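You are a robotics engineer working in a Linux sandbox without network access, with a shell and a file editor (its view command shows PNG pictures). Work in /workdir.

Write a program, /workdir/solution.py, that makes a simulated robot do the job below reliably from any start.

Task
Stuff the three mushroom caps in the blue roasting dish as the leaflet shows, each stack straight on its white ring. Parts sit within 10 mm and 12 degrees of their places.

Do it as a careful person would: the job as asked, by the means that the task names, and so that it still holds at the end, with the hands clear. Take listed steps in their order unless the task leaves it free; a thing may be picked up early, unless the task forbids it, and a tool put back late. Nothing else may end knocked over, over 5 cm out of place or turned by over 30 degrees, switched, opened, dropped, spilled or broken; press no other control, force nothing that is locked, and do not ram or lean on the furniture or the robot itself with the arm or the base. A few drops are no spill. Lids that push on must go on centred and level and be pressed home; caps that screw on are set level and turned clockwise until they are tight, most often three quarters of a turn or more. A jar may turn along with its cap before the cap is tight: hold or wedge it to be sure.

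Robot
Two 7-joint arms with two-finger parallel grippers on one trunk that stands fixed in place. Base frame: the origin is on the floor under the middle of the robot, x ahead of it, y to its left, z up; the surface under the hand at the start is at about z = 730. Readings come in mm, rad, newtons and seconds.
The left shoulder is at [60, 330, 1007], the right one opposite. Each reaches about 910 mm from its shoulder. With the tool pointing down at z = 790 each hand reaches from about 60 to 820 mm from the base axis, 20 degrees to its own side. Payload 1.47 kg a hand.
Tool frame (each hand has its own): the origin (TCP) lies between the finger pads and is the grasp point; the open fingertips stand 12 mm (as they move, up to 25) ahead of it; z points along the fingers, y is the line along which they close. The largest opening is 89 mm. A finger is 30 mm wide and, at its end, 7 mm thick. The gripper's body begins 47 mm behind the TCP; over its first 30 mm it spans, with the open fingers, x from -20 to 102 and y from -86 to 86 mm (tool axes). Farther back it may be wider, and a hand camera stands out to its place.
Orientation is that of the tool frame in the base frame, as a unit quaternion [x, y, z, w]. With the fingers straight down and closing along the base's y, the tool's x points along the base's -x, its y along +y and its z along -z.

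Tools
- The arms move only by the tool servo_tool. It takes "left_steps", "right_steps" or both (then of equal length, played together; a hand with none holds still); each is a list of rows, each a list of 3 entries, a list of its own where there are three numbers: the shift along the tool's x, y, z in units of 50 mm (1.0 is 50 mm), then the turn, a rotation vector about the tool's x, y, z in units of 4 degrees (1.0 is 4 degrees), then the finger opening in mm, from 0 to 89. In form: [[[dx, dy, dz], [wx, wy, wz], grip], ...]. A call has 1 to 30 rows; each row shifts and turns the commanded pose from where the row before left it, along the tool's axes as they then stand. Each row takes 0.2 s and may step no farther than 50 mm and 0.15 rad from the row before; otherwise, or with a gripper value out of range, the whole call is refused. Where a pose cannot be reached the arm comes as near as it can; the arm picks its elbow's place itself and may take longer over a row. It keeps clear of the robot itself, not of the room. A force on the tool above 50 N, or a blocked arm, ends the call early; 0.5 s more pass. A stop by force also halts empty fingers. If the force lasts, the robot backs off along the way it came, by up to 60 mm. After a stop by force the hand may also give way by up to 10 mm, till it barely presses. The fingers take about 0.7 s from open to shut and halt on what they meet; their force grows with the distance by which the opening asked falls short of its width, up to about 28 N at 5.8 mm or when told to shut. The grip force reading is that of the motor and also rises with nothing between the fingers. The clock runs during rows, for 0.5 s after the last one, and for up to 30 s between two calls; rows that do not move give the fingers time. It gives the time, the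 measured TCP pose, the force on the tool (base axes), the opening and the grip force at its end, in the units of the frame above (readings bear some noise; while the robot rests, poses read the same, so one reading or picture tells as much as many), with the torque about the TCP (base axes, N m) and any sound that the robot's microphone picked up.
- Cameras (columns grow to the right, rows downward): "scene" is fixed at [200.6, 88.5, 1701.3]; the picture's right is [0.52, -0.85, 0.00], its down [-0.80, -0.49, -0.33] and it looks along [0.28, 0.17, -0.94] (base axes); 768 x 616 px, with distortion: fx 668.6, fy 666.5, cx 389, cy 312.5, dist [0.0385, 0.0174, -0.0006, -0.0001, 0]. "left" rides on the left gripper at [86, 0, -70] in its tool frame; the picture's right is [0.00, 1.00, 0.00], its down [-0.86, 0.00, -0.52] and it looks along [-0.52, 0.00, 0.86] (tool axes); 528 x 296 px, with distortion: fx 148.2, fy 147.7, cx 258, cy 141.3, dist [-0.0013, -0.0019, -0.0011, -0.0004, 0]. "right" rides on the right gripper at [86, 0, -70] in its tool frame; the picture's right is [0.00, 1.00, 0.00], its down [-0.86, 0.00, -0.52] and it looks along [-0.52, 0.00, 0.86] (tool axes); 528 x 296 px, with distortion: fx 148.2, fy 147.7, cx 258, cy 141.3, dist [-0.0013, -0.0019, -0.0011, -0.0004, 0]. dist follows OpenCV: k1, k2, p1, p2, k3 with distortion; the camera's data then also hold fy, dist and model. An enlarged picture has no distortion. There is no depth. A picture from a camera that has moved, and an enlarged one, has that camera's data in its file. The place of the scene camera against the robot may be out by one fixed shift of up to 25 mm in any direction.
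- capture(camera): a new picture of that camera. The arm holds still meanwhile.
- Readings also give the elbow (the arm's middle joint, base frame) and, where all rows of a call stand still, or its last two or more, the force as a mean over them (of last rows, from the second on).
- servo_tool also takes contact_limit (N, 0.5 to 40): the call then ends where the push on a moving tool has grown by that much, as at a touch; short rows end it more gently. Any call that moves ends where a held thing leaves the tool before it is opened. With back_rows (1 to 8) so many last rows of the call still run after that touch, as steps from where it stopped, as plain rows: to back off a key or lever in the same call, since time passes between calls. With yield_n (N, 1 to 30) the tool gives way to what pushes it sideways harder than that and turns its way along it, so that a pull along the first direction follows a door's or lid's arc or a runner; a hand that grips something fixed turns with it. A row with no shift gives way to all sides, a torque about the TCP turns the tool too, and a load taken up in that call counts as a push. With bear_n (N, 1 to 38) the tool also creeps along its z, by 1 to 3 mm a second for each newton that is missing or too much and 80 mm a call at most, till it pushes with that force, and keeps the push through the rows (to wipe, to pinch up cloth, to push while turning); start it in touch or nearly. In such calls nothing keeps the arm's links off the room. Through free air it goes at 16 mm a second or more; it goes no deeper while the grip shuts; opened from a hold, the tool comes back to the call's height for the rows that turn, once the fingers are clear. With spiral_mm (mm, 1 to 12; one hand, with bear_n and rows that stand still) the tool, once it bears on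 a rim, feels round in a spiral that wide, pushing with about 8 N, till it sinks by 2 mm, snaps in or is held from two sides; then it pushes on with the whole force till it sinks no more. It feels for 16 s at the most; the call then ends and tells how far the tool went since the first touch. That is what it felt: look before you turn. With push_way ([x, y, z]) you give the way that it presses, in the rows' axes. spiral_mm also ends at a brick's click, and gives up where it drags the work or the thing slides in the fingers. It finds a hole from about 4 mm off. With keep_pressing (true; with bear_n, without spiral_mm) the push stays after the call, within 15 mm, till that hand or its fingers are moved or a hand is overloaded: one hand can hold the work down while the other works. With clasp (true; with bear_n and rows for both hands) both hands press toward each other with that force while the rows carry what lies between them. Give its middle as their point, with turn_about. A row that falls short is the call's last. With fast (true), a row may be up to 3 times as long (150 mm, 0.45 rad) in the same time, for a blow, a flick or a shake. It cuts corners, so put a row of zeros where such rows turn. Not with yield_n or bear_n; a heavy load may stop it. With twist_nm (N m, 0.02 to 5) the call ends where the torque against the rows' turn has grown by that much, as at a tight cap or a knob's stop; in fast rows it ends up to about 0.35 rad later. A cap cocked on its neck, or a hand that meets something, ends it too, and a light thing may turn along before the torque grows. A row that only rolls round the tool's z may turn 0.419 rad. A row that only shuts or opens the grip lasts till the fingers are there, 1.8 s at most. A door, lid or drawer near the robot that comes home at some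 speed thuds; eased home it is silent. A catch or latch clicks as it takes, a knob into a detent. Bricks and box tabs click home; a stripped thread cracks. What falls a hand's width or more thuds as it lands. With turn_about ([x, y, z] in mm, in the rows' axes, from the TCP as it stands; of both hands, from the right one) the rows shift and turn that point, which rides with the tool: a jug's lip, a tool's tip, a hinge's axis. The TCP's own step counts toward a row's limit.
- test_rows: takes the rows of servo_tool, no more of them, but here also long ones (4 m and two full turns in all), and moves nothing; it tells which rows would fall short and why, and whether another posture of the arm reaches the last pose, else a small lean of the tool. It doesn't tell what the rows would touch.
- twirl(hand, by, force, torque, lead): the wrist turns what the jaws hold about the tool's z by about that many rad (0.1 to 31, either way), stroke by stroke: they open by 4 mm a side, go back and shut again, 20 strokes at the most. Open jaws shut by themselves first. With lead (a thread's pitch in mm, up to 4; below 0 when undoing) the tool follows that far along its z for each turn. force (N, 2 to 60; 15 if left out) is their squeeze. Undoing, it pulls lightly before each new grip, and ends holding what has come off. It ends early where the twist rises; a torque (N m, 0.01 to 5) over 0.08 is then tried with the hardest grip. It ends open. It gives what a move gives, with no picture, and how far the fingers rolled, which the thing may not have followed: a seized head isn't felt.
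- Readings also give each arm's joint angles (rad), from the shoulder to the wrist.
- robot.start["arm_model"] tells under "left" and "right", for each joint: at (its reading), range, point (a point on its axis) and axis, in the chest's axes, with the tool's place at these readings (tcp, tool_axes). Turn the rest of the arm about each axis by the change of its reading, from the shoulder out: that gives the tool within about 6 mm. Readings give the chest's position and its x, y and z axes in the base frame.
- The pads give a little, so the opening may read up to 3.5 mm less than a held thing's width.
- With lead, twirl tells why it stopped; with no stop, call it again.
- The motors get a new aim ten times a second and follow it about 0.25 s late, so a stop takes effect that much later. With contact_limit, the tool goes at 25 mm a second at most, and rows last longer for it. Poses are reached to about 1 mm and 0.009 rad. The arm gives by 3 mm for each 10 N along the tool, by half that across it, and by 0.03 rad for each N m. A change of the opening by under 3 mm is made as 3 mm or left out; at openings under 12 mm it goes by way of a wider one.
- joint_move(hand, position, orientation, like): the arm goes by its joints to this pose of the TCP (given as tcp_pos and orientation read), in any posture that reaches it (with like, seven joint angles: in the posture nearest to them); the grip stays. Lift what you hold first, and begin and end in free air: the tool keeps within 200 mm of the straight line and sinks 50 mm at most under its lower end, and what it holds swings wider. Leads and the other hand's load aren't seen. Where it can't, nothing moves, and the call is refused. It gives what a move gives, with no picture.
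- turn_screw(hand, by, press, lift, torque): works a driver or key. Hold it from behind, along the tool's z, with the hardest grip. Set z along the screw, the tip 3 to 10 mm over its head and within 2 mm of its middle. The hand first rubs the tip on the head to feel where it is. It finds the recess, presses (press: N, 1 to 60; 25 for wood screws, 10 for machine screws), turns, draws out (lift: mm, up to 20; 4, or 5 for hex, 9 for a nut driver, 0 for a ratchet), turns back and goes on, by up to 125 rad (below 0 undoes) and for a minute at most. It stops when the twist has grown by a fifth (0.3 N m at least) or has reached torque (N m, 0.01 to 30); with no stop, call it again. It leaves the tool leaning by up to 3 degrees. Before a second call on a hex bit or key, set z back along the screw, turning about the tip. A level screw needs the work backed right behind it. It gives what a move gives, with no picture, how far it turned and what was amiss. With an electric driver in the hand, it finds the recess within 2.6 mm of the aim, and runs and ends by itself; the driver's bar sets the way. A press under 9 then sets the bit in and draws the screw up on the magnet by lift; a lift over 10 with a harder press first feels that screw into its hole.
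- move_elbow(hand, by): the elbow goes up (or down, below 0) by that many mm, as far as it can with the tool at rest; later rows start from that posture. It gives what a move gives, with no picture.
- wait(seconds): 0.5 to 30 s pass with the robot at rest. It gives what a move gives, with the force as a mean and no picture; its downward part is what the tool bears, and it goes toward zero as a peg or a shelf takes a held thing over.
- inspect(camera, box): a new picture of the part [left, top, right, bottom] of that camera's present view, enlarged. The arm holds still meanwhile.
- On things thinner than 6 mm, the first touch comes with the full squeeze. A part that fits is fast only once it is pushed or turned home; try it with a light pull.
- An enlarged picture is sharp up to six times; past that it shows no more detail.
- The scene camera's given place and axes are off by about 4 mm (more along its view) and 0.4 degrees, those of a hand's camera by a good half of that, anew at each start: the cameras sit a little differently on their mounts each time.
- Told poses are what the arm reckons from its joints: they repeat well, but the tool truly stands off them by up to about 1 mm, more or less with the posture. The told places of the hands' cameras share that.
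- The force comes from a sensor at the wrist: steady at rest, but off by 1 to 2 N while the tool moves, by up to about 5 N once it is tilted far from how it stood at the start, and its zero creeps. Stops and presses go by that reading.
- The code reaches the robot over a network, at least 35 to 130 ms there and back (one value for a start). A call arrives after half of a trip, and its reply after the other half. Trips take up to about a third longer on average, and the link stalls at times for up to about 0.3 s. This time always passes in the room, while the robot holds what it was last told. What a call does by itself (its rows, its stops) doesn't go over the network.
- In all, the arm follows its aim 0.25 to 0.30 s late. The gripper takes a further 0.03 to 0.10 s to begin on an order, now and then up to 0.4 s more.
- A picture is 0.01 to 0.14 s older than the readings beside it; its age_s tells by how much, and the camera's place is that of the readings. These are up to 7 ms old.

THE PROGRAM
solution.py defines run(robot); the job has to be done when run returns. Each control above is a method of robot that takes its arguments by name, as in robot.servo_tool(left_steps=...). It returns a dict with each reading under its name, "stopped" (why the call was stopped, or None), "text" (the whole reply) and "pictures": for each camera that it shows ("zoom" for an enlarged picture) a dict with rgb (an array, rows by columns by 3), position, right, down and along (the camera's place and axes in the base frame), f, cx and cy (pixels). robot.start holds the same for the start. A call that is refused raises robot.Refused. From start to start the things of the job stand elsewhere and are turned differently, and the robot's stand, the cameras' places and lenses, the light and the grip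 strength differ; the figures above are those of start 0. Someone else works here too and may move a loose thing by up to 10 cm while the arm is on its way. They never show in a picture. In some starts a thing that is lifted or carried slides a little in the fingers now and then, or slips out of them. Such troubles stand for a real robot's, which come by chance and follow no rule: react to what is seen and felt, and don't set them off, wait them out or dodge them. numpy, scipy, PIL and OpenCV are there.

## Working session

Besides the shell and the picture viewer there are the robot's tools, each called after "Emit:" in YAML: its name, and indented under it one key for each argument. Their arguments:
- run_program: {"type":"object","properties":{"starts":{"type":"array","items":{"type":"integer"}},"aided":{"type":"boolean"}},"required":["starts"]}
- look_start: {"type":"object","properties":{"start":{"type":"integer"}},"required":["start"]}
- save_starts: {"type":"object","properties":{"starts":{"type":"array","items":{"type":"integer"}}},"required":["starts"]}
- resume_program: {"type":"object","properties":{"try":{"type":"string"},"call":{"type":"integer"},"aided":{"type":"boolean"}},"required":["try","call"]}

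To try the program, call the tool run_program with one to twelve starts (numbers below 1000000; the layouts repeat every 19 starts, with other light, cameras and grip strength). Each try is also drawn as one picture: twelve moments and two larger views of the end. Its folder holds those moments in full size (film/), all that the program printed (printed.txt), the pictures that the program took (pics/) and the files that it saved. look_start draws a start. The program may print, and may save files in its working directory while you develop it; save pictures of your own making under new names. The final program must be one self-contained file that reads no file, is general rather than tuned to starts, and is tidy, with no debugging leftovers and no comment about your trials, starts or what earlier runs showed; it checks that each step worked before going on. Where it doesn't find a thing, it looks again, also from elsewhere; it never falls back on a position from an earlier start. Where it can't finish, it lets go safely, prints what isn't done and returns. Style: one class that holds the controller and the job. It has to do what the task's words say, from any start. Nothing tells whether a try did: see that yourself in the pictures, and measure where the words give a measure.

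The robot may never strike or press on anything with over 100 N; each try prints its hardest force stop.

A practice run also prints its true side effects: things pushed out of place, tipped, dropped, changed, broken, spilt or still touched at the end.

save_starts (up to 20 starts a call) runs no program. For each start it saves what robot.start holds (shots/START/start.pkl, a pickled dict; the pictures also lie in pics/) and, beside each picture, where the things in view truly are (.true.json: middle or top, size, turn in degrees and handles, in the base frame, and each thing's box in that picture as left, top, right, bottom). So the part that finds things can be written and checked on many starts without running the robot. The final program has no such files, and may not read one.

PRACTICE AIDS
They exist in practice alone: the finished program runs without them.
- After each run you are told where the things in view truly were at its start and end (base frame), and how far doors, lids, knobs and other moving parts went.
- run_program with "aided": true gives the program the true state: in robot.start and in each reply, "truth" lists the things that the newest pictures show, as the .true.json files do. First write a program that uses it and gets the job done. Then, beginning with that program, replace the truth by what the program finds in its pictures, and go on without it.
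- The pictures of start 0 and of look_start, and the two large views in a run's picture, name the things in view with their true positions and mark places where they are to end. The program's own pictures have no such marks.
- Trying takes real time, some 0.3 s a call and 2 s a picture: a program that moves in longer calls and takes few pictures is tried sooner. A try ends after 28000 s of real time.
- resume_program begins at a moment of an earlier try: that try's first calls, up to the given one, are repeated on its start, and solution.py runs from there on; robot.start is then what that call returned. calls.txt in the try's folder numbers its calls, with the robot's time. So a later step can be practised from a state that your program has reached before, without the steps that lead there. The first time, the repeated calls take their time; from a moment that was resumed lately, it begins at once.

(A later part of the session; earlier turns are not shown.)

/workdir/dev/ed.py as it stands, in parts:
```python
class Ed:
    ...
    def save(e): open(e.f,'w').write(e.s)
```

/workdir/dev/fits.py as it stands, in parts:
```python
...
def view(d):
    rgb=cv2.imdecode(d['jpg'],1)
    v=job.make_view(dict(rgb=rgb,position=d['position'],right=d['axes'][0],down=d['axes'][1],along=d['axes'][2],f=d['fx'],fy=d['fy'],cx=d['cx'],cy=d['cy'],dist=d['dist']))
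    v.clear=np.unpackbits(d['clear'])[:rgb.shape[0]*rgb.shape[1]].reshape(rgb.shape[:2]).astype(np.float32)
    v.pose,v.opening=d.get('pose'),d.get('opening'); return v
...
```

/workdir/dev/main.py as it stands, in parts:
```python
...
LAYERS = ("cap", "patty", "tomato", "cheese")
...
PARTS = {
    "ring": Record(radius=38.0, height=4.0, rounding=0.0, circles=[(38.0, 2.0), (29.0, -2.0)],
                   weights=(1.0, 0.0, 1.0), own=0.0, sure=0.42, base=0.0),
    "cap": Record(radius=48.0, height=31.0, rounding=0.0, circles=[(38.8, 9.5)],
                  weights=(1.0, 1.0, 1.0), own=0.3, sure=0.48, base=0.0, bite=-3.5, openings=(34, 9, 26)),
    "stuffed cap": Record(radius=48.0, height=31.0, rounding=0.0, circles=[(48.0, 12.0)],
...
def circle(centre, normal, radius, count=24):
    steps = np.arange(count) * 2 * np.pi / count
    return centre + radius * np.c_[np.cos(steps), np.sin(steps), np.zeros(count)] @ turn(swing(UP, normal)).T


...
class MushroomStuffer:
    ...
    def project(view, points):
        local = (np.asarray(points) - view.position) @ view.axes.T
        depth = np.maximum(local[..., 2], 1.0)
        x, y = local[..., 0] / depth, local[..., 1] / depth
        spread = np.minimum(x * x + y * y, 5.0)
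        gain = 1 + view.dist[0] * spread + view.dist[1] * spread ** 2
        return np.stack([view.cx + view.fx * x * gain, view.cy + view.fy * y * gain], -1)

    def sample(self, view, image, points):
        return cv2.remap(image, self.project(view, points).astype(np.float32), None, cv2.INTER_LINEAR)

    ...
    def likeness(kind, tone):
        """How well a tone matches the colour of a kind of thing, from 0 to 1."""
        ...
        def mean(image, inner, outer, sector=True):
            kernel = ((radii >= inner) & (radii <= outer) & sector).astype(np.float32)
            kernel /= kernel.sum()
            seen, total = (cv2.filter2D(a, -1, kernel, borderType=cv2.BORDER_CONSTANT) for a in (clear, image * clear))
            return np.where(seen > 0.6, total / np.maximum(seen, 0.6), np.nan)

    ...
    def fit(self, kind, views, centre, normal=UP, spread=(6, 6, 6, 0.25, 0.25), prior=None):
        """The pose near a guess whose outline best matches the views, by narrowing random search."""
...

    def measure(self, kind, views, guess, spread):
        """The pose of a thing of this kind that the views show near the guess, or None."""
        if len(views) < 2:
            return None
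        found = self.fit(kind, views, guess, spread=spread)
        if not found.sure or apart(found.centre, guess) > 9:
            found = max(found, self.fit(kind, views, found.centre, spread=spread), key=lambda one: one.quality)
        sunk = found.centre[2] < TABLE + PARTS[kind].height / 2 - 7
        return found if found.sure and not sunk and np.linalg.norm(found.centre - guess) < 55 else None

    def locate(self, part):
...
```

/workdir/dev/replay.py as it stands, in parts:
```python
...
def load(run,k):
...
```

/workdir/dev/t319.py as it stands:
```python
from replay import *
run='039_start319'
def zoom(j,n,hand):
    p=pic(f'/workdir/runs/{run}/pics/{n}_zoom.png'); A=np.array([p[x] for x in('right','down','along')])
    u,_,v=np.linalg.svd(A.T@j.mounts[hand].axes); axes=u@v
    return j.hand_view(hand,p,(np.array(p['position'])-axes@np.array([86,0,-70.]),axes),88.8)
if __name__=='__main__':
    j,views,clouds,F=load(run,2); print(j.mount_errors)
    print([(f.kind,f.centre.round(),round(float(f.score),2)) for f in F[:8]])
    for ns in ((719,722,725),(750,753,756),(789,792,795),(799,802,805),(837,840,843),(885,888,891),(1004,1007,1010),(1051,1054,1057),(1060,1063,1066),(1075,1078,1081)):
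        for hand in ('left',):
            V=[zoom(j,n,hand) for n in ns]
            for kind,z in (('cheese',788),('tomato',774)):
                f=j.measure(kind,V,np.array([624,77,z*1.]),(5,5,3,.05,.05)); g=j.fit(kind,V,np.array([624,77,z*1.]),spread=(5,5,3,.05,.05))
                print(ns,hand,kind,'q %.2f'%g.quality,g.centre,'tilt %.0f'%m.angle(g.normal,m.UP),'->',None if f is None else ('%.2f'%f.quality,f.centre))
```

```bash
cd /workdir && sed -n 845,1120p dev/main.py
```

```text
            if seat.astray is part:
                seat.astray = None

    def check_hold(self, hand):
        """Sees whether the part sits in the fingers as meant, and notes just how, or that they are empty."""
        hold, (position, axes) = self.held, self.pose(hand)
        centre, normal = position + axes @ hold.centre, axes @ hold.normal
        view = self.snap(hand, centre, PARTS[hold.kind].radius + 25)

        def prior(centres, normals):
            shift, lean = (centres - centre) @ axes, (normals - normal) @ axes
            return ((shift / [70, 12, 70]) ** 2).sum(1) + ((lean / [2.0, 0.8, 2.0]) ** 2).sum(1)

        found = self.fit(hold.kind, [view], centre, normal, (3, 3, 3, 0.15, 0.15), prior)
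        if found.quality < PARTS[hold.kind].sure + 0.1 or np.linalg.norm(found.centre - centre) > 18:
            if self.settle_jaws(hand) < FELT:
                self.held = None
            return self.held is not None and found.quality > 0.7 * PARTS[hold.kind].sure
        # One picture tells the direction of the part far better than its distance.
        centre = view.position + unit(found.centre - view.position) * np.linalg.norm(centre - view.position)
        self.held = Record(kind=hold.kind, centre=(centre - position) @ axes,
                           normal=found.normal @ axes if angle(found.normal, normal) > 18 else hold.normal)
        return True

    def seat_shift(self, hand, target):
        """How far off this hand sees the seat, past the held part; None if no seat is where it was measured."""
        view = self.snap(hand)
        self.cover(view, rims(self.held))
        for seat in sorted(self.seats, key=lambda seat: apart(seat.centre, target.centre)):
            top = seat.stack[-1] if seat.stack else Record(kind="ring", centre=seat.centre)
            centre = np.r_[top.centre[:2], self.place_of(top.kind, seat)[2]]
            found = self.fit(top.kind, [view], centre, spread=(3, 3, 0, 0, 0))
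            enough = PARTS[top.kind].sure + (-0.06 if seat is target else 0.08)
            if found.quality > enough and apart(found.centre, centre) < 6.5:
                return (found.centre - centre) * (0.7 if seat is target and found.sure else 0.0)
        return None

    # ----------------------------------------------------------------- the job

    def settle_jaws(self, hand):
        """Waits till the fingers rest and gives their mean force."""
        widths, forces = [], []
        while len(widths) < 10 and (len(widths) < 4 or np.ptp(widths[-4:]) > 0.9 or np.ptp(forces[-4:]) > 3):
            self.call("wait", seconds=0.5)
            widths.append(self.readings[f"{hand}_grip_width"])
            forces.append(self.readings[f"{hand}_gripper_force"])
        return np.mean(forces[-4:])

    def squeeze(self, hand, part):
        """Shuts the fingers no further than it takes to feel the part, as soft food dents."""
        wide, grip, _ = PARTS[part.kind].openings
        for opening in range(grip - (part.misses > 0), grip - 3, -1):
            if self.opening[hand] < wide:
                self.set_jaws(hand, wide)
            self.set_jaws(hand, opening)
            if self.settle_jaws(hand) > (2 * FELT if opening == grip else FELT):
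                return True
        return False

    def let_go(self, hand, kind, way=UP):
        self.held = None
        self.set_jaws(hand, PARTS[kind].openings[2])
        self.call("wait", seconds=0.5)
        position, axes = self.pose(hand)
        self.move(hand, [(position + 14 * way, axes)], step=3.5)
        self.move(hand, [(position + HOVER * way, axes)], step=15.0)

    def pick(self, part, seat):
        """Takes a located part in a way that also serves for the seat; gives the plan, or None."""
        shape = PARTS[part.kind]
        for plan in self.shortlist(self.transfer_plans([part], [seat])[0, 0]):
            hand, (position, axes) = plan.hand, plan.pose
            self.use(hand)
            if self.travel(hand, (position + HOVER * part.normal, axes), then=[plan.pose]):
                break
        else:
            return None
        self.set_jaws(hand, shape.openings[0])
        view = self.snap(hand, part.centre, shape.radius + 30)
        seen = self.fit(part.kind, [view], part.centre, part.normal, (3, 3, 0, 0, 0))
        if seen.quality < 0.8 * shape.sure or apart(seen.centre, part.centre) > 5:
            return None
        position = position + (seen.centre - part.centre) / 2
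        hover = position + HOVER * part.normal, axes
        self.move(hand, [(position + (shape.height / 2 + shape.bite + 8) * part.normal, axes)], step=12.0)
        self.move(hand, [(position, axes)], step=2.0, contact_limit=2.5)
        short = (self.pose(hand)[0] - position) @ part.normal
        if self.readings["stopped"] and short < 3:
            self.move(hand, [(position + (short + 2) * part.normal, axes)])
        if short >= 3 or part.misses:
            part.shunned.append(axes[:, 1])
        if short >= 3 or not self.squeeze(hand, part):
            self.set_jaws(hand, shape.openings[0])
            self.move(hand, [hover], step=8.0)
            return None
        plan.pose = self.pose(hand)
        self.held = plan.hold
        self.forget(part)
        if any(self.move(hand, [hover], step=6.0) for _ in range(3)) and self.check_hold(hand):
            return plan
        self.loose.append(part)
        if self.held:
            self.put_back(hand, plan.pose, part)
        return None

    def carry(self, hand, goal):
        """Brings the held part to a pose, looking at it whenever the hand is stopped on the way."""
        for _ in range(6):
            if self.travel(hand, goal):
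                return True
            if not self.check_hold(hand):
                break
        return False

    def put_back(self, hand, pose, part):
        position, axes = pose
        if self.carry(hand, (position + HOVER * part.normal, axes)):
            self.move(hand, [(position + 2 * part.normal, axes)], step=3.0, contact_limit=2.0)
            self.let_go(hand, part.kind, part.normal)
        elif self.held:
            self.set_down(hand)

    def set_down(self, hand):
        """Lowers the held part gently onto whatever is beneath it."""
        position, axes = self.pose(hand)
        room = (position + rims(self.held) @ axes.T)[:, 2].min() - TABLE
        self.move(hand, [(position - room * UP, axes)], step=4.0, contact_limit=2.0)
        self.let_go(hand, self.held.kind)

    def deliver(self, plan, part, seat):
        """Carries the held part along the front of the dish and sets it on the seat."""
        hand, maps = plan.hand, self.height_maps(seat.stack)
        place = self.place_plan(hand, self.held, seat, maps)
        (position, axes), staging = self.pose(hand), place.staging
        behind = (staging[0] - position) @ self.dish.front
        # A leaning tool that is drawn in and swept sideways flips the wrist, so it goes round the corner upright.
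        corner = position + behind * self.dish.front + 20 * UP, self.upright(hand, axes)
        corners = [corner] if behind > 40 and part.kind != "cap" else []
        shift = self.seat_shift(hand, seat) if all(self.carry(hand, pose) for pose in corners + [staging]) else None
        ready = self.held and self.check_hold(hand) and shift is not None
        if not self.held:
            return False
        if ready:
            place = self.place_plan(hand, self.held, seat, maps, np.array([place.yaw]), shift)
        if not (ready and self.reachable(hand, [place.above, place.pose])
                and any(self.move(hand, [place.above], step=18.0) for _ in range(4))):
            self.put_back(hand, plan.pose, part)
            part.shunned.append(plan.pose[1][:, 1])
            self.loose.append(part)
            return False
        position, axes = place.pose
        self.move(hand, [(position + 8 * UP, axes)], step=6.0, contact_limit=3.0)
        for _ in range(3):
            self.move(hand, [(position - 3 * UP * (part.kind == "cap"), axes)], step=1.5, contact_limit=2.0)
            if "left the tool" not in (self.readings["stopped"] or ""):
                break
        self.let_go(hand, part.kind)
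        return True

    def stack_one(self, part, seat):
        """Tries to bring one part to a seat and tells whether the known places still hold."""
        if not self.locate(part):
            return False
        plan = self.pick(part, seat)
        if plan is None:
            part.misses += 1
            return part.misses % 3 > 0
        if not self.deliver(plan, part, seat):
            for other in self.seats:
                other.known = False
            return False
        return self.read_seat(seat) and (len(seat.stack) > self.level or seat.astray is not None)

    def slide(self, patty, seat):
        """Draws a patty to the middle of its cap under light fingertips, as no finger fits in beside it."""
        opening, maps = 16, self.height_maps(seat.stack + [patty])
        touch = Record(kind="patty", centre=UP * (tip_reach(opening) + PARTS["patty"].height / 2), normal=-UP)
        way = ((seat.centre + seat.stack[-1].centre) / 2 - patty.centre) * [1, 1, 0]
        for plan in self.shortlist([self.place_plan(hand, touch, seat, maps) for hand in SIDES]):
            hand, axes = plan.hand, plan.pose[1]
            top = patty.centre - axes @ touch.centre
            self.use(hand)
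            self.set_jaws(hand, opening)
            if self.travel(hand, (top + 30 * UP, axes), then=[(top, axes), plan.pose]):
                self.move(hand, [(top + 12 * UP, axes)], step=6.0, contact_limit=2.0)
                self.move(hand, [(top - 4 * UP, axes)], step=1.5, contact_limit=2.0)
                self.move(hand, [(self.pose(hand)[0] + way, axes)], step=1.0, bear_n=3.0)
                self.move(hand, [(self.pose(hand)[0] + HOVER * UP, axes)], step=8.0)
                return True
        return False

    def push_cap(self, cap, seat):
        """Pushes a cap that has ridden out of its ring back in, with the fingers against its rim."""
        seat.pushes += 1
        opening, outward = 12, unit((cap.centre - seat.centre) * [1, 1, 0])
        end = np.r_[seat.centre[:2], DISH.rim + 4 + tip_reach(opening)] + (PARTS["cap"].radius + 14) * outward
        begin = end + (apart(cap.centre, seat.centre) + 8) * outward
        square = turn((np.arctan2(outward[1], outward[0]) + np.arange(4)[:, None] * np.pi / 2) * UP) @ DOWN
        crowding = self.crowding(self.height_maps(seat.stack), self.hand_points(opening), begin[None], square)
        plans = [Record(cost=cost, hand=hand, axes=axes) for hand in SIDES for axes, cost in
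                 zip(square, crowding + self.strain(hand, np.tile(begin, (4, 1)), square) + self.effort(hand, square))]
        for plan in self.shortlist(plans):
            hand, axes = plan.hand, plan.axes
            self.use(hand)
            self.set_jaws(hand, opening)
            if self.travel(hand, (begin + HOVER * UP, axes), then=[(begin, axes), (end, axes)]):
                if self.move(hand, [(begin, axes)], step=4.0, contact_limit=2.5):
                    self.move(hand, [(end, axes)], step=1.5, contact_limit=5.0)
                self.move(hand, [(begin, axes), (begin + HOVER * UP, axes)], step=8.0)
                return True
        return False

    def mend(self, seat):
        """Sets right a part that lies badly on its seat and tells whether the known places still hold."""
        part = seat.astray
        seat.mends += 1
        in_cap = part.kind == "patty" and apart(part.centre, seat.stack[-1].centre) < 24
        known = self.slide(part, seat) if in_cap else self.stack_one(part, seat)
        self.forget(part)
        seat.known = known
        return known and self.read_seat(seat)

    def stack_all(self):
        """Works layer by layer, surveying anew after every surprise, and tells whether all is well at a last look."""
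        known, checked = False, False
        for _ in range(45):
            self.level = min(len(seat.stack) for seat in self.seats)
            if self.level == len(LAYERS):
                if checked:
                    return True
                known = checked = all([self.read_seat(seat) for seat in self.seats])
                if not known:
                    self.survey()
                continue
            checked = False
            seats = [seat for seat in self.seats if len(seat.stack) == self.level]
            for part in self.loose_parts(LAYERS[self.level]):
                if known and not self.shortlist(self.pick_plans(part)):
                    self.locate(part)
            parts = self.loose_parts(LAYERS[self.level])
            astray = [seat for seat in seats if seat.astray]
            if not (known and parts):
                if self.surveys >= MOST_SURVEYS:
                    break
                known = self.survey()
            elif astray:
                known = self.mend(astray[0])
            else:
                known = self.stack_one(*self.choose(parts[:len(seats)], seats))
        return False

    def run(self):
        done = False
        try:
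            done = self.stack_all()
        except self.robot.Refused as refusal:
            print(f"The robot refused a call: {refusal}")
            if self.held:
                self.set_down(self.hand)
        for hand in SIDES:
            self.park(hand)
        for number, seat in enumerate(self.seats, 1):
            if seat.cap_out:
                print(f"Not done: stack {number} is off its ring.")
            if not done:
                print(f"Not done: stack {number} lacks its {', '.join(LAYERS[len(seat.stack):]) or 'last check'}.")


def run(robot):
    MushroomStuffer(robot).run()
```

```bash
cd /workdir && cp dev/main.py dev/main_v20.py && python3 - <<'E'
p='dev/main.py'; s=open(p).read()
old='''    def measure(self, kind, views, guess, spread):
'''
new='''    def face_fits(self, part, views):
        """Whether the top of a part has its colour, as the outline of a tomato slice may pass for a cheese's."""
        if part.kind not in LAYERS[1:]:
            return True
        shape = PARTS[part.kind]
        top = part.centre + shape.height / 2 * part.normal
        points = np.array([circle(top, part.normal, share * shape.radius) for share in (0.3, 0.6)])
        red = np.array([self.likeness("patty", self.sample(view, view.tone, points)) for view in views])
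        clear = np.array([self.sample(view, view.clear, points) for view in views])
        return ((red * clear).sum() > 0.2 * clear.sum()) == (part.kind != "cheese")

    def measure(self, kind, views, guess, spread):
'''
assert s.count(old)==1; s=s.replace(old,new)
old='''        return found if found.sure and not sunk and np.linalg.norm(found.centre - guess) < 55 else None
'''
new='''        near = np.linalg.norm(found.centre - guess) < 55
        return found if found.sure and near and not sunk and self.face_fits(found, views) else None
'''
assert s.count(old)==1; s=s.replace(old,new)
open(p,'w').write(s)
E
cd dev && time python3 t319.py; awk 'length>120' main.py | wc -l; python3 - <<'E'
import pickle,numpy as np
D=pickle.load(open('/workdir/dev/faces.pkl','rb'))
for k in ('patty','tomato','cheese'):
    d=[x for x in D if x['kind']==k and x['err']<8]
    print(k,len(d),'seen min',min(x['seen'] for x in d),'red',np.quantile([x['red'] for x in d],[0,.005,.01,.05,.5,1]).round(2))
E
```

```text
{'left': array([ 1.2,  1.2, -2.8]), 'right': array([ 0.7, -1.2, -4.7])}
[('cheese', array([ 380., -136.,  747.]), 0.91), ('tomato', array([624., 186., 746.]), 0.65), ('tomato', array([624.,  78., 746.]), 0.63), ('tomato', array([624., -26., 746.]), 0.59), ('tomato', array([624., 490., 746.]), 0.39), ('patty', array([882.,  68., 746.]), 0.34), ('cheese', array([654., 184., 747.]), 0.31), ('patty', array([702., 484., 746.]), 0.31)]
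(719, 722, 725) left cheese q 0.66 [623.   72.7 776. ] tilt 31 -> None
(719, 722, 725) left tomato q 0.84 [626.2  76.2 775.6] tilt 25 -> None
(750, 753, 756) left cheese q 0.50 [630.5  68.8 799.2] tilt 20 -> None
(750, 753, 756) left tomato q 0.87 [624.8  75.6 777.1] tilt 1 -> ('0.87', array([624.8,  75.6, 777.1]))
(789, 792, 795) left cheese q 0.49 [627.9  68.8 797.7] tilt 5 -> None
(789, 792, 795) left tomato q 0.84 [625.   75.3 777.4] tilt 1 -> ('0.84', array([625. ,  75.3, 777.4]))
(799, 802, 805) left cheese q 0.49 [631.3  68.8 799.6] tilt 13 -> None
(799, 802, 805) left tomato q 0.86 [624.7  75.5 776.7] tilt 2 -> ('0.86', array([624.7,  75.5, 776.7]))
(837, 840, 843) left cheese q 0.53 [630.4  68.1 800.4] tilt 13 -> None
(837, 840, 843) left tomato q 0.86 [625.1  76.2 777.2] tilt 1 -> ('0.86', array([625.1,  76.2, 777.2]))
(885, 888, 891) left cheese q 0.54 [629.8  67.3 802.9] tilt 18 -> None
(885, 888, 891) left tomato q 0.85 [624.9  75.5 777.5] tilt 1 -> ('0.85', array([624.9,  75.5, 777.5]))
(1004, 1007, 1010) left cheese q 0.51 [629.8  70.2 798.5] tilt 9 -> None
(1004, 1007, 1010) left tomato q 0.85 [624.9  75.6 777.3] tilt 1 -> ('0.85', array([624.9,  75.6, 777.3]))
(1051, 1054, 1057) left cheese q 0.51 [624.3  69.3 788.9] tilt 3 -> None
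(1051, 1054, 1057) left tomato q 0.84 [624.8  75.7 777.1] tilt 1 -> ('0.84', array([624.8,  75.7, 777.1]))
(1060, 1063, 1066) left cheese q 0.51 [631.3  68.5 799.8] tilt 22 -> None
(1060, 1063, 1066) left tomato q 0.86 [625.   75.5 777.6] tilt 2 -> ('0.86', array([625. ,  75.5, 777.6]))
(1075, 1078, 1081) left cheese q 0.50 [630.   69.6 797.8] tilt 23 -> None
(1075, 1078, 1081) left tomato q 0.85 [624.9  75.7 777.7] tilt 3 -> ('0.85', array([624.9,  75.7, 777.7]))
0
patty 683 seen min 142 red [0.32 0.46 0.49 0.58 0.86 0.99]
tomato 525 seen min 144 red [0.75 0.77 0.77 0.79 0.84 0.91]
cheese 720 seen min 1 red [0. 0. 0. 0. 0. 0.]
real	0m25.391s
user	0m22.221s
sys	0m1.054s
```

```bash
cd /workdir && python3 - <<'E'
from PIL import Image
ims=[Image.open(f'runs/039_start319/pics/{n}_zoom.png').convert('RGB') for n in (719,722,725,750,753,756)]
w=520
ims=[i.resize((w,int(w*i.height/i.width))) for i in ims]
H=max(i.height for i in ims)
s=Image.new('RGB',(3*w,2*H))
for k,i in enumerate(ims): s.paste(i,((k%3)*w,(k//3)*H))
s.save('dev/v319.png')
E
```

```text
(no output)
```

View /workdir/dev/v319.png

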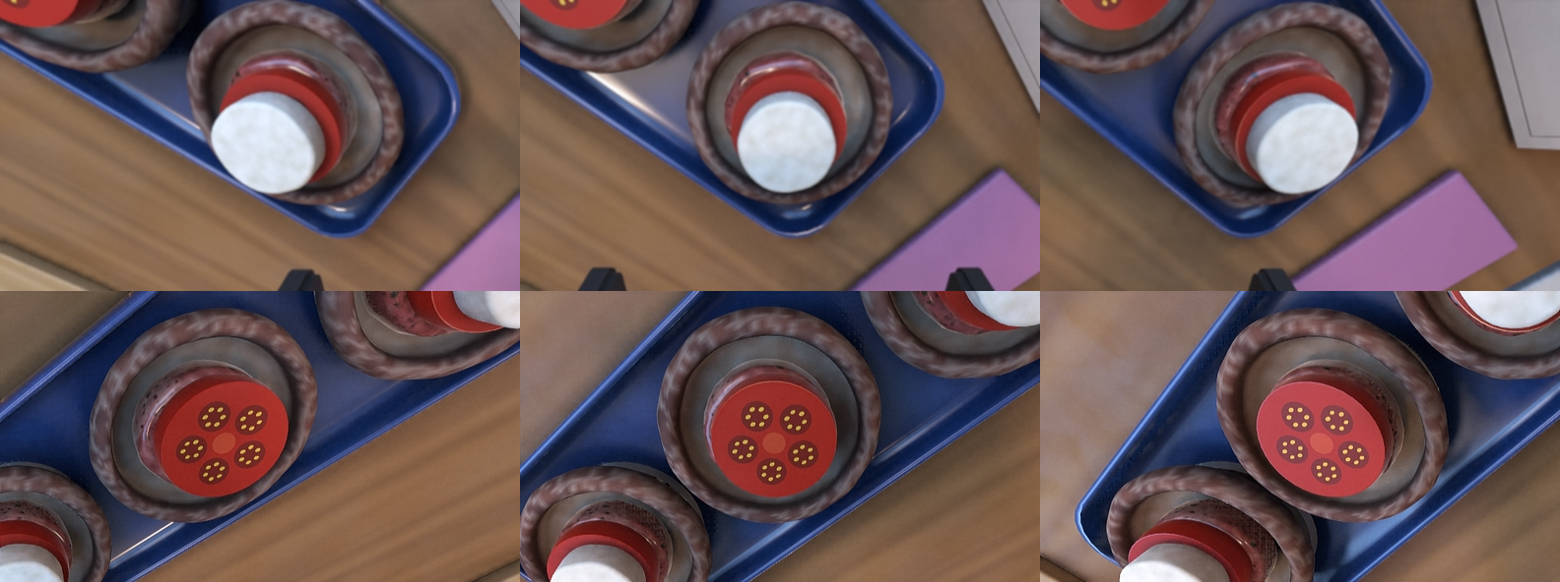

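```bash
cd /workdir/dev && cat > t319b.py <<'E'
import t319
from t319 import *
j,views,clouds,F=load(run,2); t319.j=j
V=[zoom(j,n,'left') for n in (719,722,725)]
g=j.fit('tomato',V,np.array([624,77,774.]),spread=(5,5,3,.05,.05))
print(g.centre,g.normal,g.quality,j.face_fits(g,V))
top=g.centre+6.6*g.normal
pts=np.array([m.circle(top,g.normal,s*25) for s in (.3,.6)])
for v in V:
    print(v.rgb.shape,j.project(v,top).round(),j.sample(v,v.clear,pts).sum(),j.likeness('patty',j.sample(v,v.tone,pts)).mean())
g=j.fit('cheese',V,np.array([624,77,788.]),spread=(5,5,3,.05,.05))
print(g.centre,g.normal,g.quality,j.face_fits(g,V))
E
python3 t319b.py
```

```text
[626.2  76.2 775.6] [-0.2  0.4  0.9] 0.8420976201173698 False
(296, 528, 3) [-21. -55.] 0.0 8.087097e-05
(296, 528, 3) [ 29. -50.] 0.0 8.087097e-05
(296, 528, 3) [ 71. -50.] 0.625 0.00010529585
[623.   72.7 776. ] [-0.3  0.4  0.9] 0.6582106010884937 False
```

```bash
cd /workdir && cp dev/main.py solution.py && md5sum solution.py && python3 -c "import ast;ast.parse(open('solution.py').read())" && cat dev/measure.py && ls runs | tail -8
```

```text
4d8a144540cf3d6e42300fe22008a824  solution.py
import numpy as np, sys
def report(R):
    for s,(dish,parts) in R.items():
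        a=np.radians(dish[2]); rings=[np.array(dish[:2])+i*106*np.array([np.cos(a),np.sin(a)]) for i in(-1,0,1)]
        P=np.array(parts,float).reshape(3,4,3); worst=0; ok=True
        for k in range(4):
            d=np.array([[np.linalg.norm(P[j,k,:2]-r) for r in rings] for j in range(3)])
            ok&=sorted(d.argmin(1))==[0,1,2]; worst=max(worst,d.min(1).max())
            ok&=bool((abs(P[:,k,2]-[750.5,758.5,774,788][k])<=1).all())
        print(s,'layers ok' if ok else 'BAD','worst offset %.1f'%worst)
039_start316
039_start317
039_start318
039_start319
039_start320
039_start321
039_start322
039_start323
```

Emit:
run_program:
  starts: [324,325,326,327,328,329,330,331,332,333]

```text
start 324: the program ran to its end; ended at 1143 s after 986 calls; force stops 0; side effects: none; picture: runs/040_start324/film.png
truly, at the start (base frame, mm): roasting dish middle [695.0, 112.0, 741.0], turned -93.0 degrees; mushroom cap middle [544.0, 244.0, 745.0], turned 97.0 degrees; lamb patty middle [493.0, -162.0, 747.0], turned -76.0 degrees; tomato slice middle [417.0, 200.0, 746.0], turned 90.0 degrees; goat cheese round middle [383.0, -17.0, 748.0], turned 108.0 degrees; mushroom cap middle [543.0, 103.0, 745.0], turned 161.0 degrees; lamb patty middle [606.0, -156.0, 747.0], turned 164.0 degrees; tomato slice middle [385.0, 68.0, 746.0], turned 63.0 degrees; goat cheese round middle [373.0, -106.0, 746.0], turned -119.0 degrees; mushroom cap middle [520.0, -39.0, 745.0], turned -170.0 degrees; lamb patty middle [708.0, -188.0, 747.0], turned 39.0 degrees; tomato slice middle [506.0, 368.0, 736.0], turned 176.0 degrees; goat cheese round middle [364.0, -177.0, 743.0], turned -76.0 degrees; topping board middle [417.0, 15.0, 735.0], turned -90.0 degrees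; spout cap middle [442.0, -390.0, 748.0], turned 90.0 degrees; shaker lid middle [527.0, -382.0, 766.0], turned 90.0 degrees
truly, at the end (base frame, mm): roasting dish middle [695.0, 112.0, 741.0], turned -93.0 degrees; mushroom cap middle [692.0, 5.0, 751.0], turned -143.0 degrees; lamb patty middle [694.0, 112.0, 758.0], turned 14.0 degrees; tomato slice middle [695.0, 114.0, 774.0], turned 131.0 degrees; goat cheese round middle [694.0, 114.0, 788.0], turned -172.0 degrees; mushroom cap middle [701.0, 218.0, 750.0], turned -110.0 degrees; lamb patty middle [702.0, 220.0, 758.0], turned -155.0 degrees; tomato slice middle [690.0, 7.0, 774.0], turned 109.0 degrees; goat cheese round middle [700.0, 220.0, 788.0], turned -83.0 degrees; mushroom cap middle [696.0, 112.0, 750.0], turned -80.0 degrees; lamb patty middle [691.0, 5.0, 758.0], turned -122.0 degrees; tomato slice middle [701.0, 219.0, 774.0], turned -54.0 degrees; goat cheese round middle [690.0, 8.0, 788.0], turned 114.0 degrees; mixing wheel middle [442.0, -475.0, 754.0], turned 90.0 degrees; spout cap middle [442.0, -390.0, 748.0], turned 90.0 degrees; drying board middle [487.0, -430.0, 739.0], turned -90.0 degrees

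start 325: the program ran to its end; ended at 943 s after 854 calls; force stops 0; side effects: none; picture: runs/040_start325/film.png
truly, at the start (base frame, mm): roasting dish middle [579.0, 31.0, 741.0], turned -88.0 degrees; mushroom cap middle [420.0, 105.0, 745.0], turned 90.0 degrees; lamb patty middle [414.0, -299.0, 745.0], turned 27.0 degrees; tomato slice middle [324.0, 208.0, 736.0], turned 90.0 degrees; goat cheese round middle [317.0, -145.0, 748.0], turned 90.0 degrees; mushroom cap middle [420.0, -17.0, 745.0], turned 140.0 degrees; lamb patty middle [529.0, -281.0, 747.0], turned -142.0 degrees; tomato slice middle [287.0, 120.0, 746.0], turned -73.0 degrees; goat cheese round middle [317.0, -211.0, 748.0], turned 90.0 degrees; mushroom cap middle [420.0, -139.0, 745.0], turned -170.0 degrees; lamb patty middle [705.0, -274.0, 739.0], turned -156.0 degrees; tomato slice middle [317.0, -66.0, 746.0], turned 140.0 degrees; goat cheese round middle [317.0, -277.0, 748.0], turned 90.0 degrees; lamb skewer middle [544.0, 287.0, 829.0], turned 90.0 degrees; lamb skewer middle [608.0, 288.0, 829.0], turned 137.0 degrees; patty board middle [500.0, -243.0, 734.0], turned -90.0 degrees
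truly, at the end (base frame, mm): roasting dish middle [579.0, 31.0, 741.0], turned -88.0 degrees; mushroom cap middle [577.0, 138.0, 750.0], turned 168.0 degrees; lamb patty middle [579.0, 31.0, 758.0], turned -63.0 degrees; tomato slice middle [576.0, 139.0, 774.0], turned 80.0 degrees; goat cheese round middle [576.0, 140.0, 788.0], turned 151.0 degrees; mushroom cap middle [584.0, -77.0, 750.0], turned -138.0 degrees; lamb patty middle [584.0, -78.0, 758.0], turned 137.0 degrees; tomato slice middle [578.0, 31.0, 774.0], turned -34.0 degrees; goat cheese round middle [582.0, -74.0, 788.0], turned 41.0 degrees; mushroom cap middle [580.0, 31.0, 750.0], turned 151.0 degrees; lamb patty middle [577.0, 137.0, 758.0], turned 67.0 degrees; tomato slice middle [584.0, -74.0, 774.0], turned 44.0 degrees; goat cheese round middle [577.0, 32.0, 788.0], turned 70.0 degrees; mixing wheel middle [342.0, -575.0, 754.0], turned 90.0 degrees; spout cap middle [342.0, -490.0, 748.0], turned 90.0 degrees; drying board middle [387.0, -530.0, 739.0], turned -90.0 degrees

start 326: the program ran to its end; ended at 771 s after 662 calls; force stops 0; side effects: none; picture: runs/040_start326/film.png
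truly, at the start (base frame, mm): roasting dish middle [581.0, 155.0, 741.0], turned -93.0 degrees; mushroom cap middle [420.0, 255.0, 745.0], turned 90.0 degrees; lamb patty middle [417.0, -93.0, 747.0], turned 90.0 degrees; tomato slice middle [296.0, 312.0, 741.0], turned 60.0 degrees; goat cheese round middle [413.0, -158.0, 738.0], turned -93.0 degrees; mushroom cap middle [420.0, 133.0, 745.0], turned 140.0 degrees; lamb patty middle [501.0, -138.0, 747.0], turned -1.0 degrees; tomato slice middle [303.0, 188.0, 746.0], turned 95.0 degrees; goat cheese round middle [317.0, -61.0, 748.0], turned 90.0 degrees; mushroom cap middle [420.0, 11.0, 745.0], turned -170.0 degrees; lamb patty middle [602.0, -134.0, 747.0], turned -177.0 degrees; tomato slice middle [295.0, 99.0, 746.0], turned -180.0 degrees; goat cheese round middle [270.0, -157.0, 745.0], turned -164.0 degrees; patty board middle [500.0, -93.0, 734.0], turned -90.0 degrees; shaker lid middle [427.0, -332.0, 766.0], turned 90.0 degrees; lamb skewer middle [544.0, 437.0, 829.0], turned 90.0 degrees
truly, at the end (base frame, mm): roasting dish middle [581.0, 155.0, 741.0], turned -93.0 degrees; mushroom cap middle [576.0, 46.0, 750.0], turned 60.0 degrees; lamb patty middle [586.0, 263.0, 758.0], turned 150.0 degrees; tomato slice middle [575.0, 46.0, 774.0], turned -19.0 degrees; goat cheese round middle [572.0, 47.0, 788.0], turned -154.0 degrees; mushroom cap middle [582.0, 152.0, 750.0], turned 132.0 degrees; lamb patty middle [582.0, 153.0, 758.0], turned -81.0 degrees; tomato slice middle [582.0, 153.0, 774.0], turned 135.0 degrees; goat cheese round middle [580.0, 154.0, 788.0], turned 170.0 degrees; mushroom cap middle [587.0, 263.0, 750.0], turned -71.0 degrees; lamb patty middle [576.0, 46.0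, 758.0], turned 83.0 degrees; tomato slice middle [587.0, 263.0, 774.0], turned -160.0 degrees; goat cheese round middle [585.0, 262.0, 788.0], turned -166.0 degrees; mixing wheel middle [342.0, -425.0, 754.0], turned 90.0 degrees; lamb skewer middle [541.0, 564.0, 829.0], turned -82.0 degrees; lamb skewer middle [539.0, 501.0, 829.0], turned -176.0 degrees

start 327: the program ran to its end; ended at 960 s after 901 calls; force stops 0; side effects: none; picture: runs/040_start327/film.png
truly, at the start (base frame, mm): roasting dish middle [691.0, 136.0, 741.0], turned -90.0 degrees; mushroom cap middle [559.0, 310.0, 745.0], turned 96.0 degrees; lamb patty middle [510.0, -149.0, 745.0], turned 172.0 degrees; tomato slice middle [417.0, 250.0, 746.0], turned 90.0 degrees; goat cheese round middle [417.0, 5.0, 748.0], turned 90.0 degrees; mushroom cap middle [533.0, 144.0, 745.0], turned 147.0 degrees; lamb patty middle [600.0, -93.0, 747.0], turned 160.0 degrees; tomato slice middle [453.0, 382.0, 736.0], turned 170.0 degrees; goat cheese round middle [417.0, -61.0, 748.0], turned 90.0 degrees; mushroom cap middle [543.0, 14.0, 745.0], turned 177.0 degrees; lamb patty middle [765.0, -121.0, 739.0], turned 168.0 degrees; tomato slice middle [417.0, 84.0, 746.0], turned 140.0 degrees; goat cheese round middle [388.0, -143.0, 748.0], turned 70.0 degrees; shaker lid middle [527.0, -332.0, 766.0], turned 90.0 degrees; spout cap middle [442.0, -340.0, 748.0], turned 90.0 degrees; patty board middle [600.0, -93.0, 734.0], turned -90.0 degrees
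truly, at the end (base frame, mm): roasting dish middle [691.0, 136.0, 741.0], turned -90.0 degrees; mushroom cap middle [692.0, 242.0, 750.0], turned 14.0 degrees; lamb patty middle [691.0, 135.0, 758.0], turned -99.0 degrees; tomato slice middle [691.0, 135.0, 774.0], turned 110.0 degrees; goat cheese round middle [692.0, 136.0, 788.0], turned 110.0 degrees; mushroom cap middle [693.0, 28.0, 750.0], turned -134.0 degrees; lamb patty middle [691.0, 243.0, 758.0], turned -85.0 degrees; tomato slice middle [689.0, 243.0, 774.0], turned 149.0 degrees; goat cheese round middle [689.0, 241.0, 788.0], turned 170.0 degrees; mushroom cap middle [693.0, 134.0, 750.0], turned -114.0 degrees; lamb patty middle [692.0, 30.0, 758.0], turned 169.0 degrees; tomato slice middle [691.0, 30.0, 774.0], turned 160.0 degrees; goat cheese round middle [691.0, 31.0, 788.0], turned 30.0 degrees; mixing wheel middle [442.0, -425.0, 754.0], turned 90.0 degrees; spout cap middle [442.0, -340.0, 748.0], turned 90.0 degrees; sealing ring middle [527.0, -425.0, 750.0], turned 90.0 degrees

start 328: the program ran to its end; ended at 717 s after 679 calls; force stops 0; side effects: none; picture: runs/040_start328/film.png
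truly, at the start (base frame, mm): roasting dish middle [533.0, 56.0, 741.0], turned -95.0 degrees; mushroom cap middle [383.0, 203.0, 745.0], turned 79.0 degrees; lamb patty middle [393.0, -198.0, 747.0], turned 88.0 degrees; tomato slice middle [270.0, 182.0, 746.0], turned 30.0 degrees; goat cheese round middle [267.0, -95.0, 748.0], turned 90.0 degrees; mushroom cap middle [371.0, 62.0, 745.0], turned 153.0 degrees; lamb patty middle [476.0, -201.0, 747.0], turned 158.0 degrees; tomato slice middle [224.0, 92.0, 744.0], turned 175.0 degrees; goat cheese round middle [252.0, -160.0, 748.0], turned 8.0 degrees; mushroom cap middle [370.0, -89.0, 745.0], turned -170.0 degrees; lamb patty middle [559.0, -203.0, 747.0], turned -132.0 degrees; tomato slice middle [267.0, -16.0, 746.0], turned 140.0 degrees; goat cheese round middle [267.0, -227.0, 748.0], turned 90.0 degrees; lamb skewer middle [494.0, 337.0, 829.0], turned 90.0 degrees; patty board middle [476.0, -201.0, 734.0], turned -92.0 degrees; lamb skewer middle [558.0, 337.0, 829.0], turned 137.0 degrees
truly, at the end (base frame, mm): roasting dish middle [533.0, 56.0, 741.0], turned -95.0 degrees; mushroom cap middle [544.0, 164.0, 751.0], turned 79.0 degrees; lamb patty middle [544.0, 166.0, 759.0], turned 38.0 degrees; tomato slice middle [532.0, 57.0, 774.0], turned 60.0 degrees; goat cheese round middle [541.0, 163.0, 788.0], turned 161.0 degrees; mushroom cap middle [533.0, 58.0, 750.0], turned 132.0 degrees; lamb patty middle [533.0, 58.0, 758.0], turned 148.0 degrees; tomato slice middle [542.0, 164.0, 774.0], turned -15.0 degrees; goat cheese round middle [532.0, 56.0, 788.0], turned -72.0 degrees; mushroom cap middle [522.0, -52.0, 750.0], turned 63.0 degrees; lamb patty middle [522.0, -52.0, 758.0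], turned 78.0 degrees; tomato slice middle [522.0, -50.0, 774.0], turned -150.0 degrees; goat cheese round middle [522.0, -50.0, 788.0], turned 50.0 degrees; mixing wheel middle [292.0, -525.0, 754.0], turned 90.0 degrees; sealing ring middle [377.0, -525.0, 750.0], turned 90.0 degrees; spout cap middle [292.0, -440.0, 748.0], turned 90.0 degrees

start 329: the program ran to its end; ended at 827 s after 769 calls; force stops 0; side effects: none; picture: runs/040_start329/film.png
truly, at the start (base frame, mm): roasting dish middle [729.0, 204.0, 741.0], turned -88.0 degrees; mushroom cap middle [570.0, 305.0, 745.0], turned 90.0 degrees; lamb patty middle [580.0, -61.0, 747.0], turned 91.0 degrees; tomato slice middle [507.0, 477.0, 736.0], turned 69.0 degrees; goat cheese round middle [467.0, 55.0, 748.0], turned 90.0 degrees; mushroom cap middle [570.0, 183.0, 745.0], turned 140.0 degrees; lamb patty middle [662.0, -60.0, 747.0], turned 161.0 degrees; tomato slice middle [467.0, 217.0, 746.0], turned 115.0 degrees; goat cheese round middle [438.0, -17.0, 748.0], turned 1.0 degrees; mushroom cap middle [585.0, 57.0, 745.0], turned -174.0 degrees; lamb patty middle [782.0, -98.0, 747.0], turned -7.0 degrees; tomato slice middle [467.0, 134.0, 746.0], turned 140.0 degrees; goat cheese round middle [440.0, -94.0, 748.0], turned -159.0 degrees; topping board middle [467.0, 115.0, 735.0], turned -90.0 degrees; lamb skewer middle [694.0, 487.0, 829.0], turned 90.0 degrees; spout cap middle [492.0, -290.0, 748.0], turned 90.0 degrees
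truly, at the end (base frame, mm): roasting dish middle [729.0, 204.0, 741.0], turned -88.0 degrees; mushroom cap middle [734.0, 98.0, 750.0], turned 99.0 degrees; lamb patty middle [724.0, 307.0, 758.0], turned -129.0 degrees; tomato slice middle [725.0, 309.0, 774.0], turned 89.0 degrees; goat cheese round middle [730.0, 99.0, 788.0], turned 70.0 degrees; mushroom cap middle [730.0, 202.0, 750.0], turned 110.0 degrees; lamb patty middle [729.0, 203.0, 758.0], turned -159.0 degrees; tomato slice middle [731.0, 204.0, 774.0], turned 76.0 degrees; goat cheese round middle [726.0, 204.0, 788.0], turned 81.0 degrees; mushroom cap middle [726.0, 308.0, 750.0], turned 165.0 degrees; lamb patty middle [732.0, 99.0, 758.0], turned 2.0 degrees; tomato slice middle [731.0, 99.0, 774.0], turned 159.0 degrees; goat cheese round middle [723.0, 309.0, 788.0], turned -76.0 degrees; mixing wheel middle [492.0, -375.0, 754.0], turned 90.0 degrees

start 330: the program ran to its end; ended at 764 s after 723 calls; force stops 0; side effects: none; picture: runs/040_start330/film.png
truly, at the start (base frame, mm): roasting dish middle [651.0, 135.0, 741.0], turned -87.0 degrees; mushroom cap middle [474.0, 326.0, 745.0], turned 86.0 degrees; lamb patty middle [465.0, -144.0, 747.0], turned 61.0 degrees; tomato slice middle [359.0, 363.0, 736.0], turned 140.0 degrees; goat cheese round middle [348.0, -10.0, 748.0], turned -157.0 degrees; mushroom cap middle [477.0, 165.0, 745.0], turned 142.0 degrees; lamb patty middle [559.0, -96.0, 747.0], turned 161.0 degrees; tomato slice middle [367.0, 167.0, 746.0], turned 115.0 degrees; goat cheese round middle [367.0, -74.0, 748.0], turned 1.0 degrees; mushroom cap middle [498.0, 29.0, 745.0], turned -176.0 degrees; lamb patty middle [667.0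, -148.0, 745.0], turned 174.0 degrees; tomato slice middle [326.0, 71.0, 745.0], turned 95.0 degrees; goat cheese round middle [332.0, -148.0, 748.0], turned -40.0 degrees; lamb skewer middle [594.0, 437.0, 829.0], turned 90.0 degrees; patty board middle [559.0, -96.0, 734.0], turned -89.0 degrees; shaker lid middle [477.0, -332.0, 766.0], turned 90.0 degrees
truly, at the end (base frame, mm): roasting dish middle [651.0, 135.0, 741.0], turned -87.0 degrees; mushroom cap middle [647.0, 244.0, 751.0], turned 175.0 degrees; lamb patty middle [651.0, 135.0, 758.0], turned 137.0 degrees; tomato slice middle [646.0, 242.0, 774.0], turned 139.0 degrees; goat cheese round middle [648.0, 135.0, 788.0], turned -98.0 degrees; mushroom cap middle [658.0, 27.0, 750.0], turned -154.0 degrees; lamb patty middle [646.0, 244.0, 758.0], turned -109.0 degrees; tomato slice middle [656.0, 28.0, 774.0], turned 135.0 degrees; goat cheese round middle [643.0, 242.0, 788.0], turned 91.0 degrees; mushroom cap middle [652.0, 137.0, 750.0], turned -98.0 degrees; lamb patty middle [657.0, 26.0, 758.0], turned 83.0 degrees; tomato slice middle [651.0, 135.0, 774.0], turned 96.0 degrees; goat cheese round middle [654.0, 28.0, 788.0], turned -81.0 degrees; mixing wheel middle [392.0, -425.0, 754.0], turned 90.0 degrees; sealing ring middle [477.0, -425.0, 750.0], turned 90.0 degrees; spout cap middle [392.0, -340.0, 748.0], turned 90.0 degrees

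start 331: the program ran to its end; ended at 967 s after 904 calls; force stops 0; side effects: none; picture: runs/040_start331/film.png
truly, at the start (base frame, mm): roasting dish middle [691.0, 110.0, 741.0], turned -96.0 degrees; mushroom cap middle [528.0, 267.0, 745.0], turned 87.0 degrees; lamb patty middle [515.0, -198.0, 747.0], turned 9.0 degrees; tomato slice middle [382.0, 184.0, 746.0], turned -160.0 degrees; goat cheese round middle [417.0, -45.0, 748.0], turned 90.0 degrees; mushroom cap middle [524.0, 127.0, 745.0], turned 140.0 degrees; lamb patty middle [607.0, -211.0, 745.0], turned -22.0 degrees; tomato slice middle [498.0, 414.0, 736.0], turned 132.0 degrees; goat cheese round middle [417.0, -111.0, 748.0], turned 90.0 degrees; mushroom cap middle [520.0, -32.0, 745.0], turned 174.0 degrees; lamb patty middle [738.0, -213.0, 744.0], turned 33.0 degrees; tomato slice middle [417.0, 34.0, 746.0], turned 140.0 degrees; goat cheese round middle [417.0, -177.0, 748.0], turned 90.0 degrees; shaker lid middle [527.0, -382.0, 766.0], turned 90.0 degrees; spout cap middle [442.0, -390.0, 748.0], turned 90.0 degrees; lamb skewer middle [644.0, 387.0, 829.0], turned 90.0 degrees
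truly, at the end (base frame, mm): roasting dish middle [691.0, 110.0, 741.0], turned -96.0 degrees; mushroom cap middle [704.0, 216.0, 750.0], turned -164.0 degrees; lamb patty middle [704.0, 216.0, 758.0], turned 129.0 degrees; tomato slice middle [693.0, 108.0, 774.0], turned -130.0 degrees; goat cheese round middle [702.0, 215.0, 788.0], turned 160.0 degrees; mushroom cap middle [693.0, 109.0, 751.0], turned 159.0 degrees; lamb patty middle [679.0, 6.0, 758.0], turned -136.0 degrees; tomato slice middle [681.0, 5.0, 774.0], turned 162.0 degrees; goat cheese round middle [689.0, 107.0, 788.0], turned 168.0 degrees; mushroom cap middle [680.0, 5.0, 750.0], turned 122.0 degrees; lamb patty middle [693.0, 107.0, 758.0], turned -26.0 degrees; tomato slice middle [704.0, 213.0, 774.0], turned -150.0 degrees; goat cheese round middle [681.0, 4.0, 788.0], turned 60.0 degrees; mixing wheel middle [442.0, -475.0, 754.0], turned 90.0 degrees; spout cap middle [442.0, -390.0, 748.0], turned 90.0 degrees; drying board middle [487.0, -430.0, 739.0], turned -90.0 degrees

start 332: the program ran to its end; ended at 845 s after 761 calls; force stops 0; side effects: none; picture: runs/040_start332/film.png
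truly, at the start (base frame, mm): roasting dish middle [726.0, 97.0, 741.0], turned -94.0 degrees; mushroom cap middle [580.0, 169.0, 745.0], turned 81.0 degrees; lamb patty middle [550.0, -219.0, 747.0], turned -105.0 degrees; tomato slice middle [421.0, 187.0, 744.0], turned 134.0 degrees; goat cheese round middle [467.0, -95.0, 748.0], turned 90.0 degrees; mushroom cap middle [570.0, 33.0, 745.0], turned 140.0 degrees; lamb patty middle [650.0, -193.0, 747.0], turned 160.0 degrees; tomato slice middle [467.0, 67.0, 746.0], turned 115.0 degrees; goat cheese round middle [467.0, -161.0, 748.0], turned 90.0 degrees; mushroom cap middle [570.0, -89.0, 745.0], turned -170.0 degrees; lamb patty middle [741.0, -244.0, 746.0], turned -79.0 degrees; tomato slice middle [467.0, -16.0, 746.0], turned 140.0 degrees; goat cheese round middle [466.0, -240.0, 748.0], turned 65.0 degrees; lamb skewer middle [694.0, 337.0, 829.0], turned 90.0 degrees; lamb skewer middle [758.0, 338.0, 829.0], turned 137.0 degrees; lamb skewer middle [689.0, 401.0, 829.0], turned -176.0 degrees
truly, at the end (base frame, mm): roasting dish middle [726.0, 97.0, 741.0], turned -94.0 degrees; mushroom cap middle [728.0, 98.0, 751.0], turned 0.0 degrees; lamb patty middle [736.0, 203.0, 758.0], turned -4.0 degrees; tomato slice middle [735.0, 205.0, 774.0], turned -25.0 degrees; goat cheese round middle [736.0, 205.0, 788.0], turned 120.0 degrees; mushroom cap middle [735.0, 204.0, 750.0], turned 149.0 degrees; lamb patty middle [727.0, 98.0, 758.0], turned -169.0 degrees; tomato slice middle [721.0, -9.0, 774.0], turned 66.0 degrees; goat cheese round middle [726.0, 98.0, 788.0], turned -175.0 degrees; mushroom cap middle [722.0, -10.0, 750.0], turned -118.0 degrees; lamb patty middle [722.0, -10.0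, 758.0], turned -150.0 degrees; tomato slice middle [727.0, 98.0, 774.0], turned -140.0 degrees; goat cheese round middle [720.0, -11.0, 788.0], turned 55.0 degrees; mixing wheel middle [492.0, -525.0, 754.0], turned 90.0 degrees; spout cap middle [492.0, -440.0, 748.0], turned 90.0 degrees; drying board middle [537.0, -480.0, 739.0], turned -90.0 degrees

start 333: the program ran to its end; ended at 712 s after 668 calls; force stops 0; side effects: none; picture: runs/040_start333/film.png
truly, at the start (base frame, mm): roasting dish middle [664.0, 72.0, 741.0], turned -91.0 degrees; mushroom cap middle [533.0, 184.0, 745.0], turned 91.0 degrees; lamb patty middle [530.0, -242.0, 746.0], turned -152.0 degrees; tomato slice middle [415.0, 132.0, 746.0], turned 158.0 degrees; goat cheese round middle [407.0, -98.0, 748.0], turned 88.0 degrees; mushroom cap middle [527.0, 40.0, 745.0], turned 178.0 degrees; lamb patty middle [634.0, -231.0, 747.0], turned -131.0 degrees; tomato slice middle [389.0, 236.0, 736.0], turned -32.0 degrees; goat cheese round middle [405.0, -164.0, 748.0], turned 88.0 degrees; mushroom cap middle [520.0, -89.0, 745.0], turned -170.0 degrees; lamb patty middle [832.0, -154.0, 739.0], turned 33.0 degrees; tomato slice middle [379.0, 8.0, 746.0], turned 3.0 degrees; goat cheese round middle [403.0, -230.0, 748.0], turned 88.0 degrees; topping board middle [409.0, -38.0, 735.0], turned -92.0 degrees; shaker lid middle [527.0, -432.0, 766.0], turned 90.0 degrees; patty board middle [600.0, -193.0, 734.0], turned -90.0 degrees
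truly, at the end (base frame, mm): roasting dish middle [664.0, 72.0, 741.0], turned -91.0 degrees; mushroom cap middle [664.0, 180.0, 750.0], turned -161.0 degrees; lamb patty middle [664.0, 73.0, 758.0], turned 138.0 degrees; tomato slice middle [664.0, 73.0, 774.0], turned -143.0 degrees; goat cheese round middle [662.0, 179.0, 788.0], turned 178.0 degrees; mushroom cap middle [664.0, 74.0, 750.0], turned -122.0 degrees; lamb patty middle [666.0, -33.0, 758.0], turned -152.0 degrees; tomato slice middle [663.0, 179.0, 774.0], turned -12.0 degrees; goat cheese round middle [664.0, 73.0, 788.0], turned 47.0 degrees; mushroom cap middle [665.0, -35.0, 750.0], turned 152.0 degrees; lamb patty middle [664.0, 179.0, 758.0], turned 63.0 degrees; tomato slice middle [665.0, -34.0, 774.0], turned -88.0 degrees; goat cheese round middle [663.0, -33.0, 788.0], turned 47.0 degrees; mixing wheel middle [442.0, -525.0, 754.0], turned 90.0 degrees; spout cap middle [442.0, -440.0, 748.0], turned 90.0 degrees; drying board middle [487.0, -480.0, 739.0], turned -90.0 degrees
```

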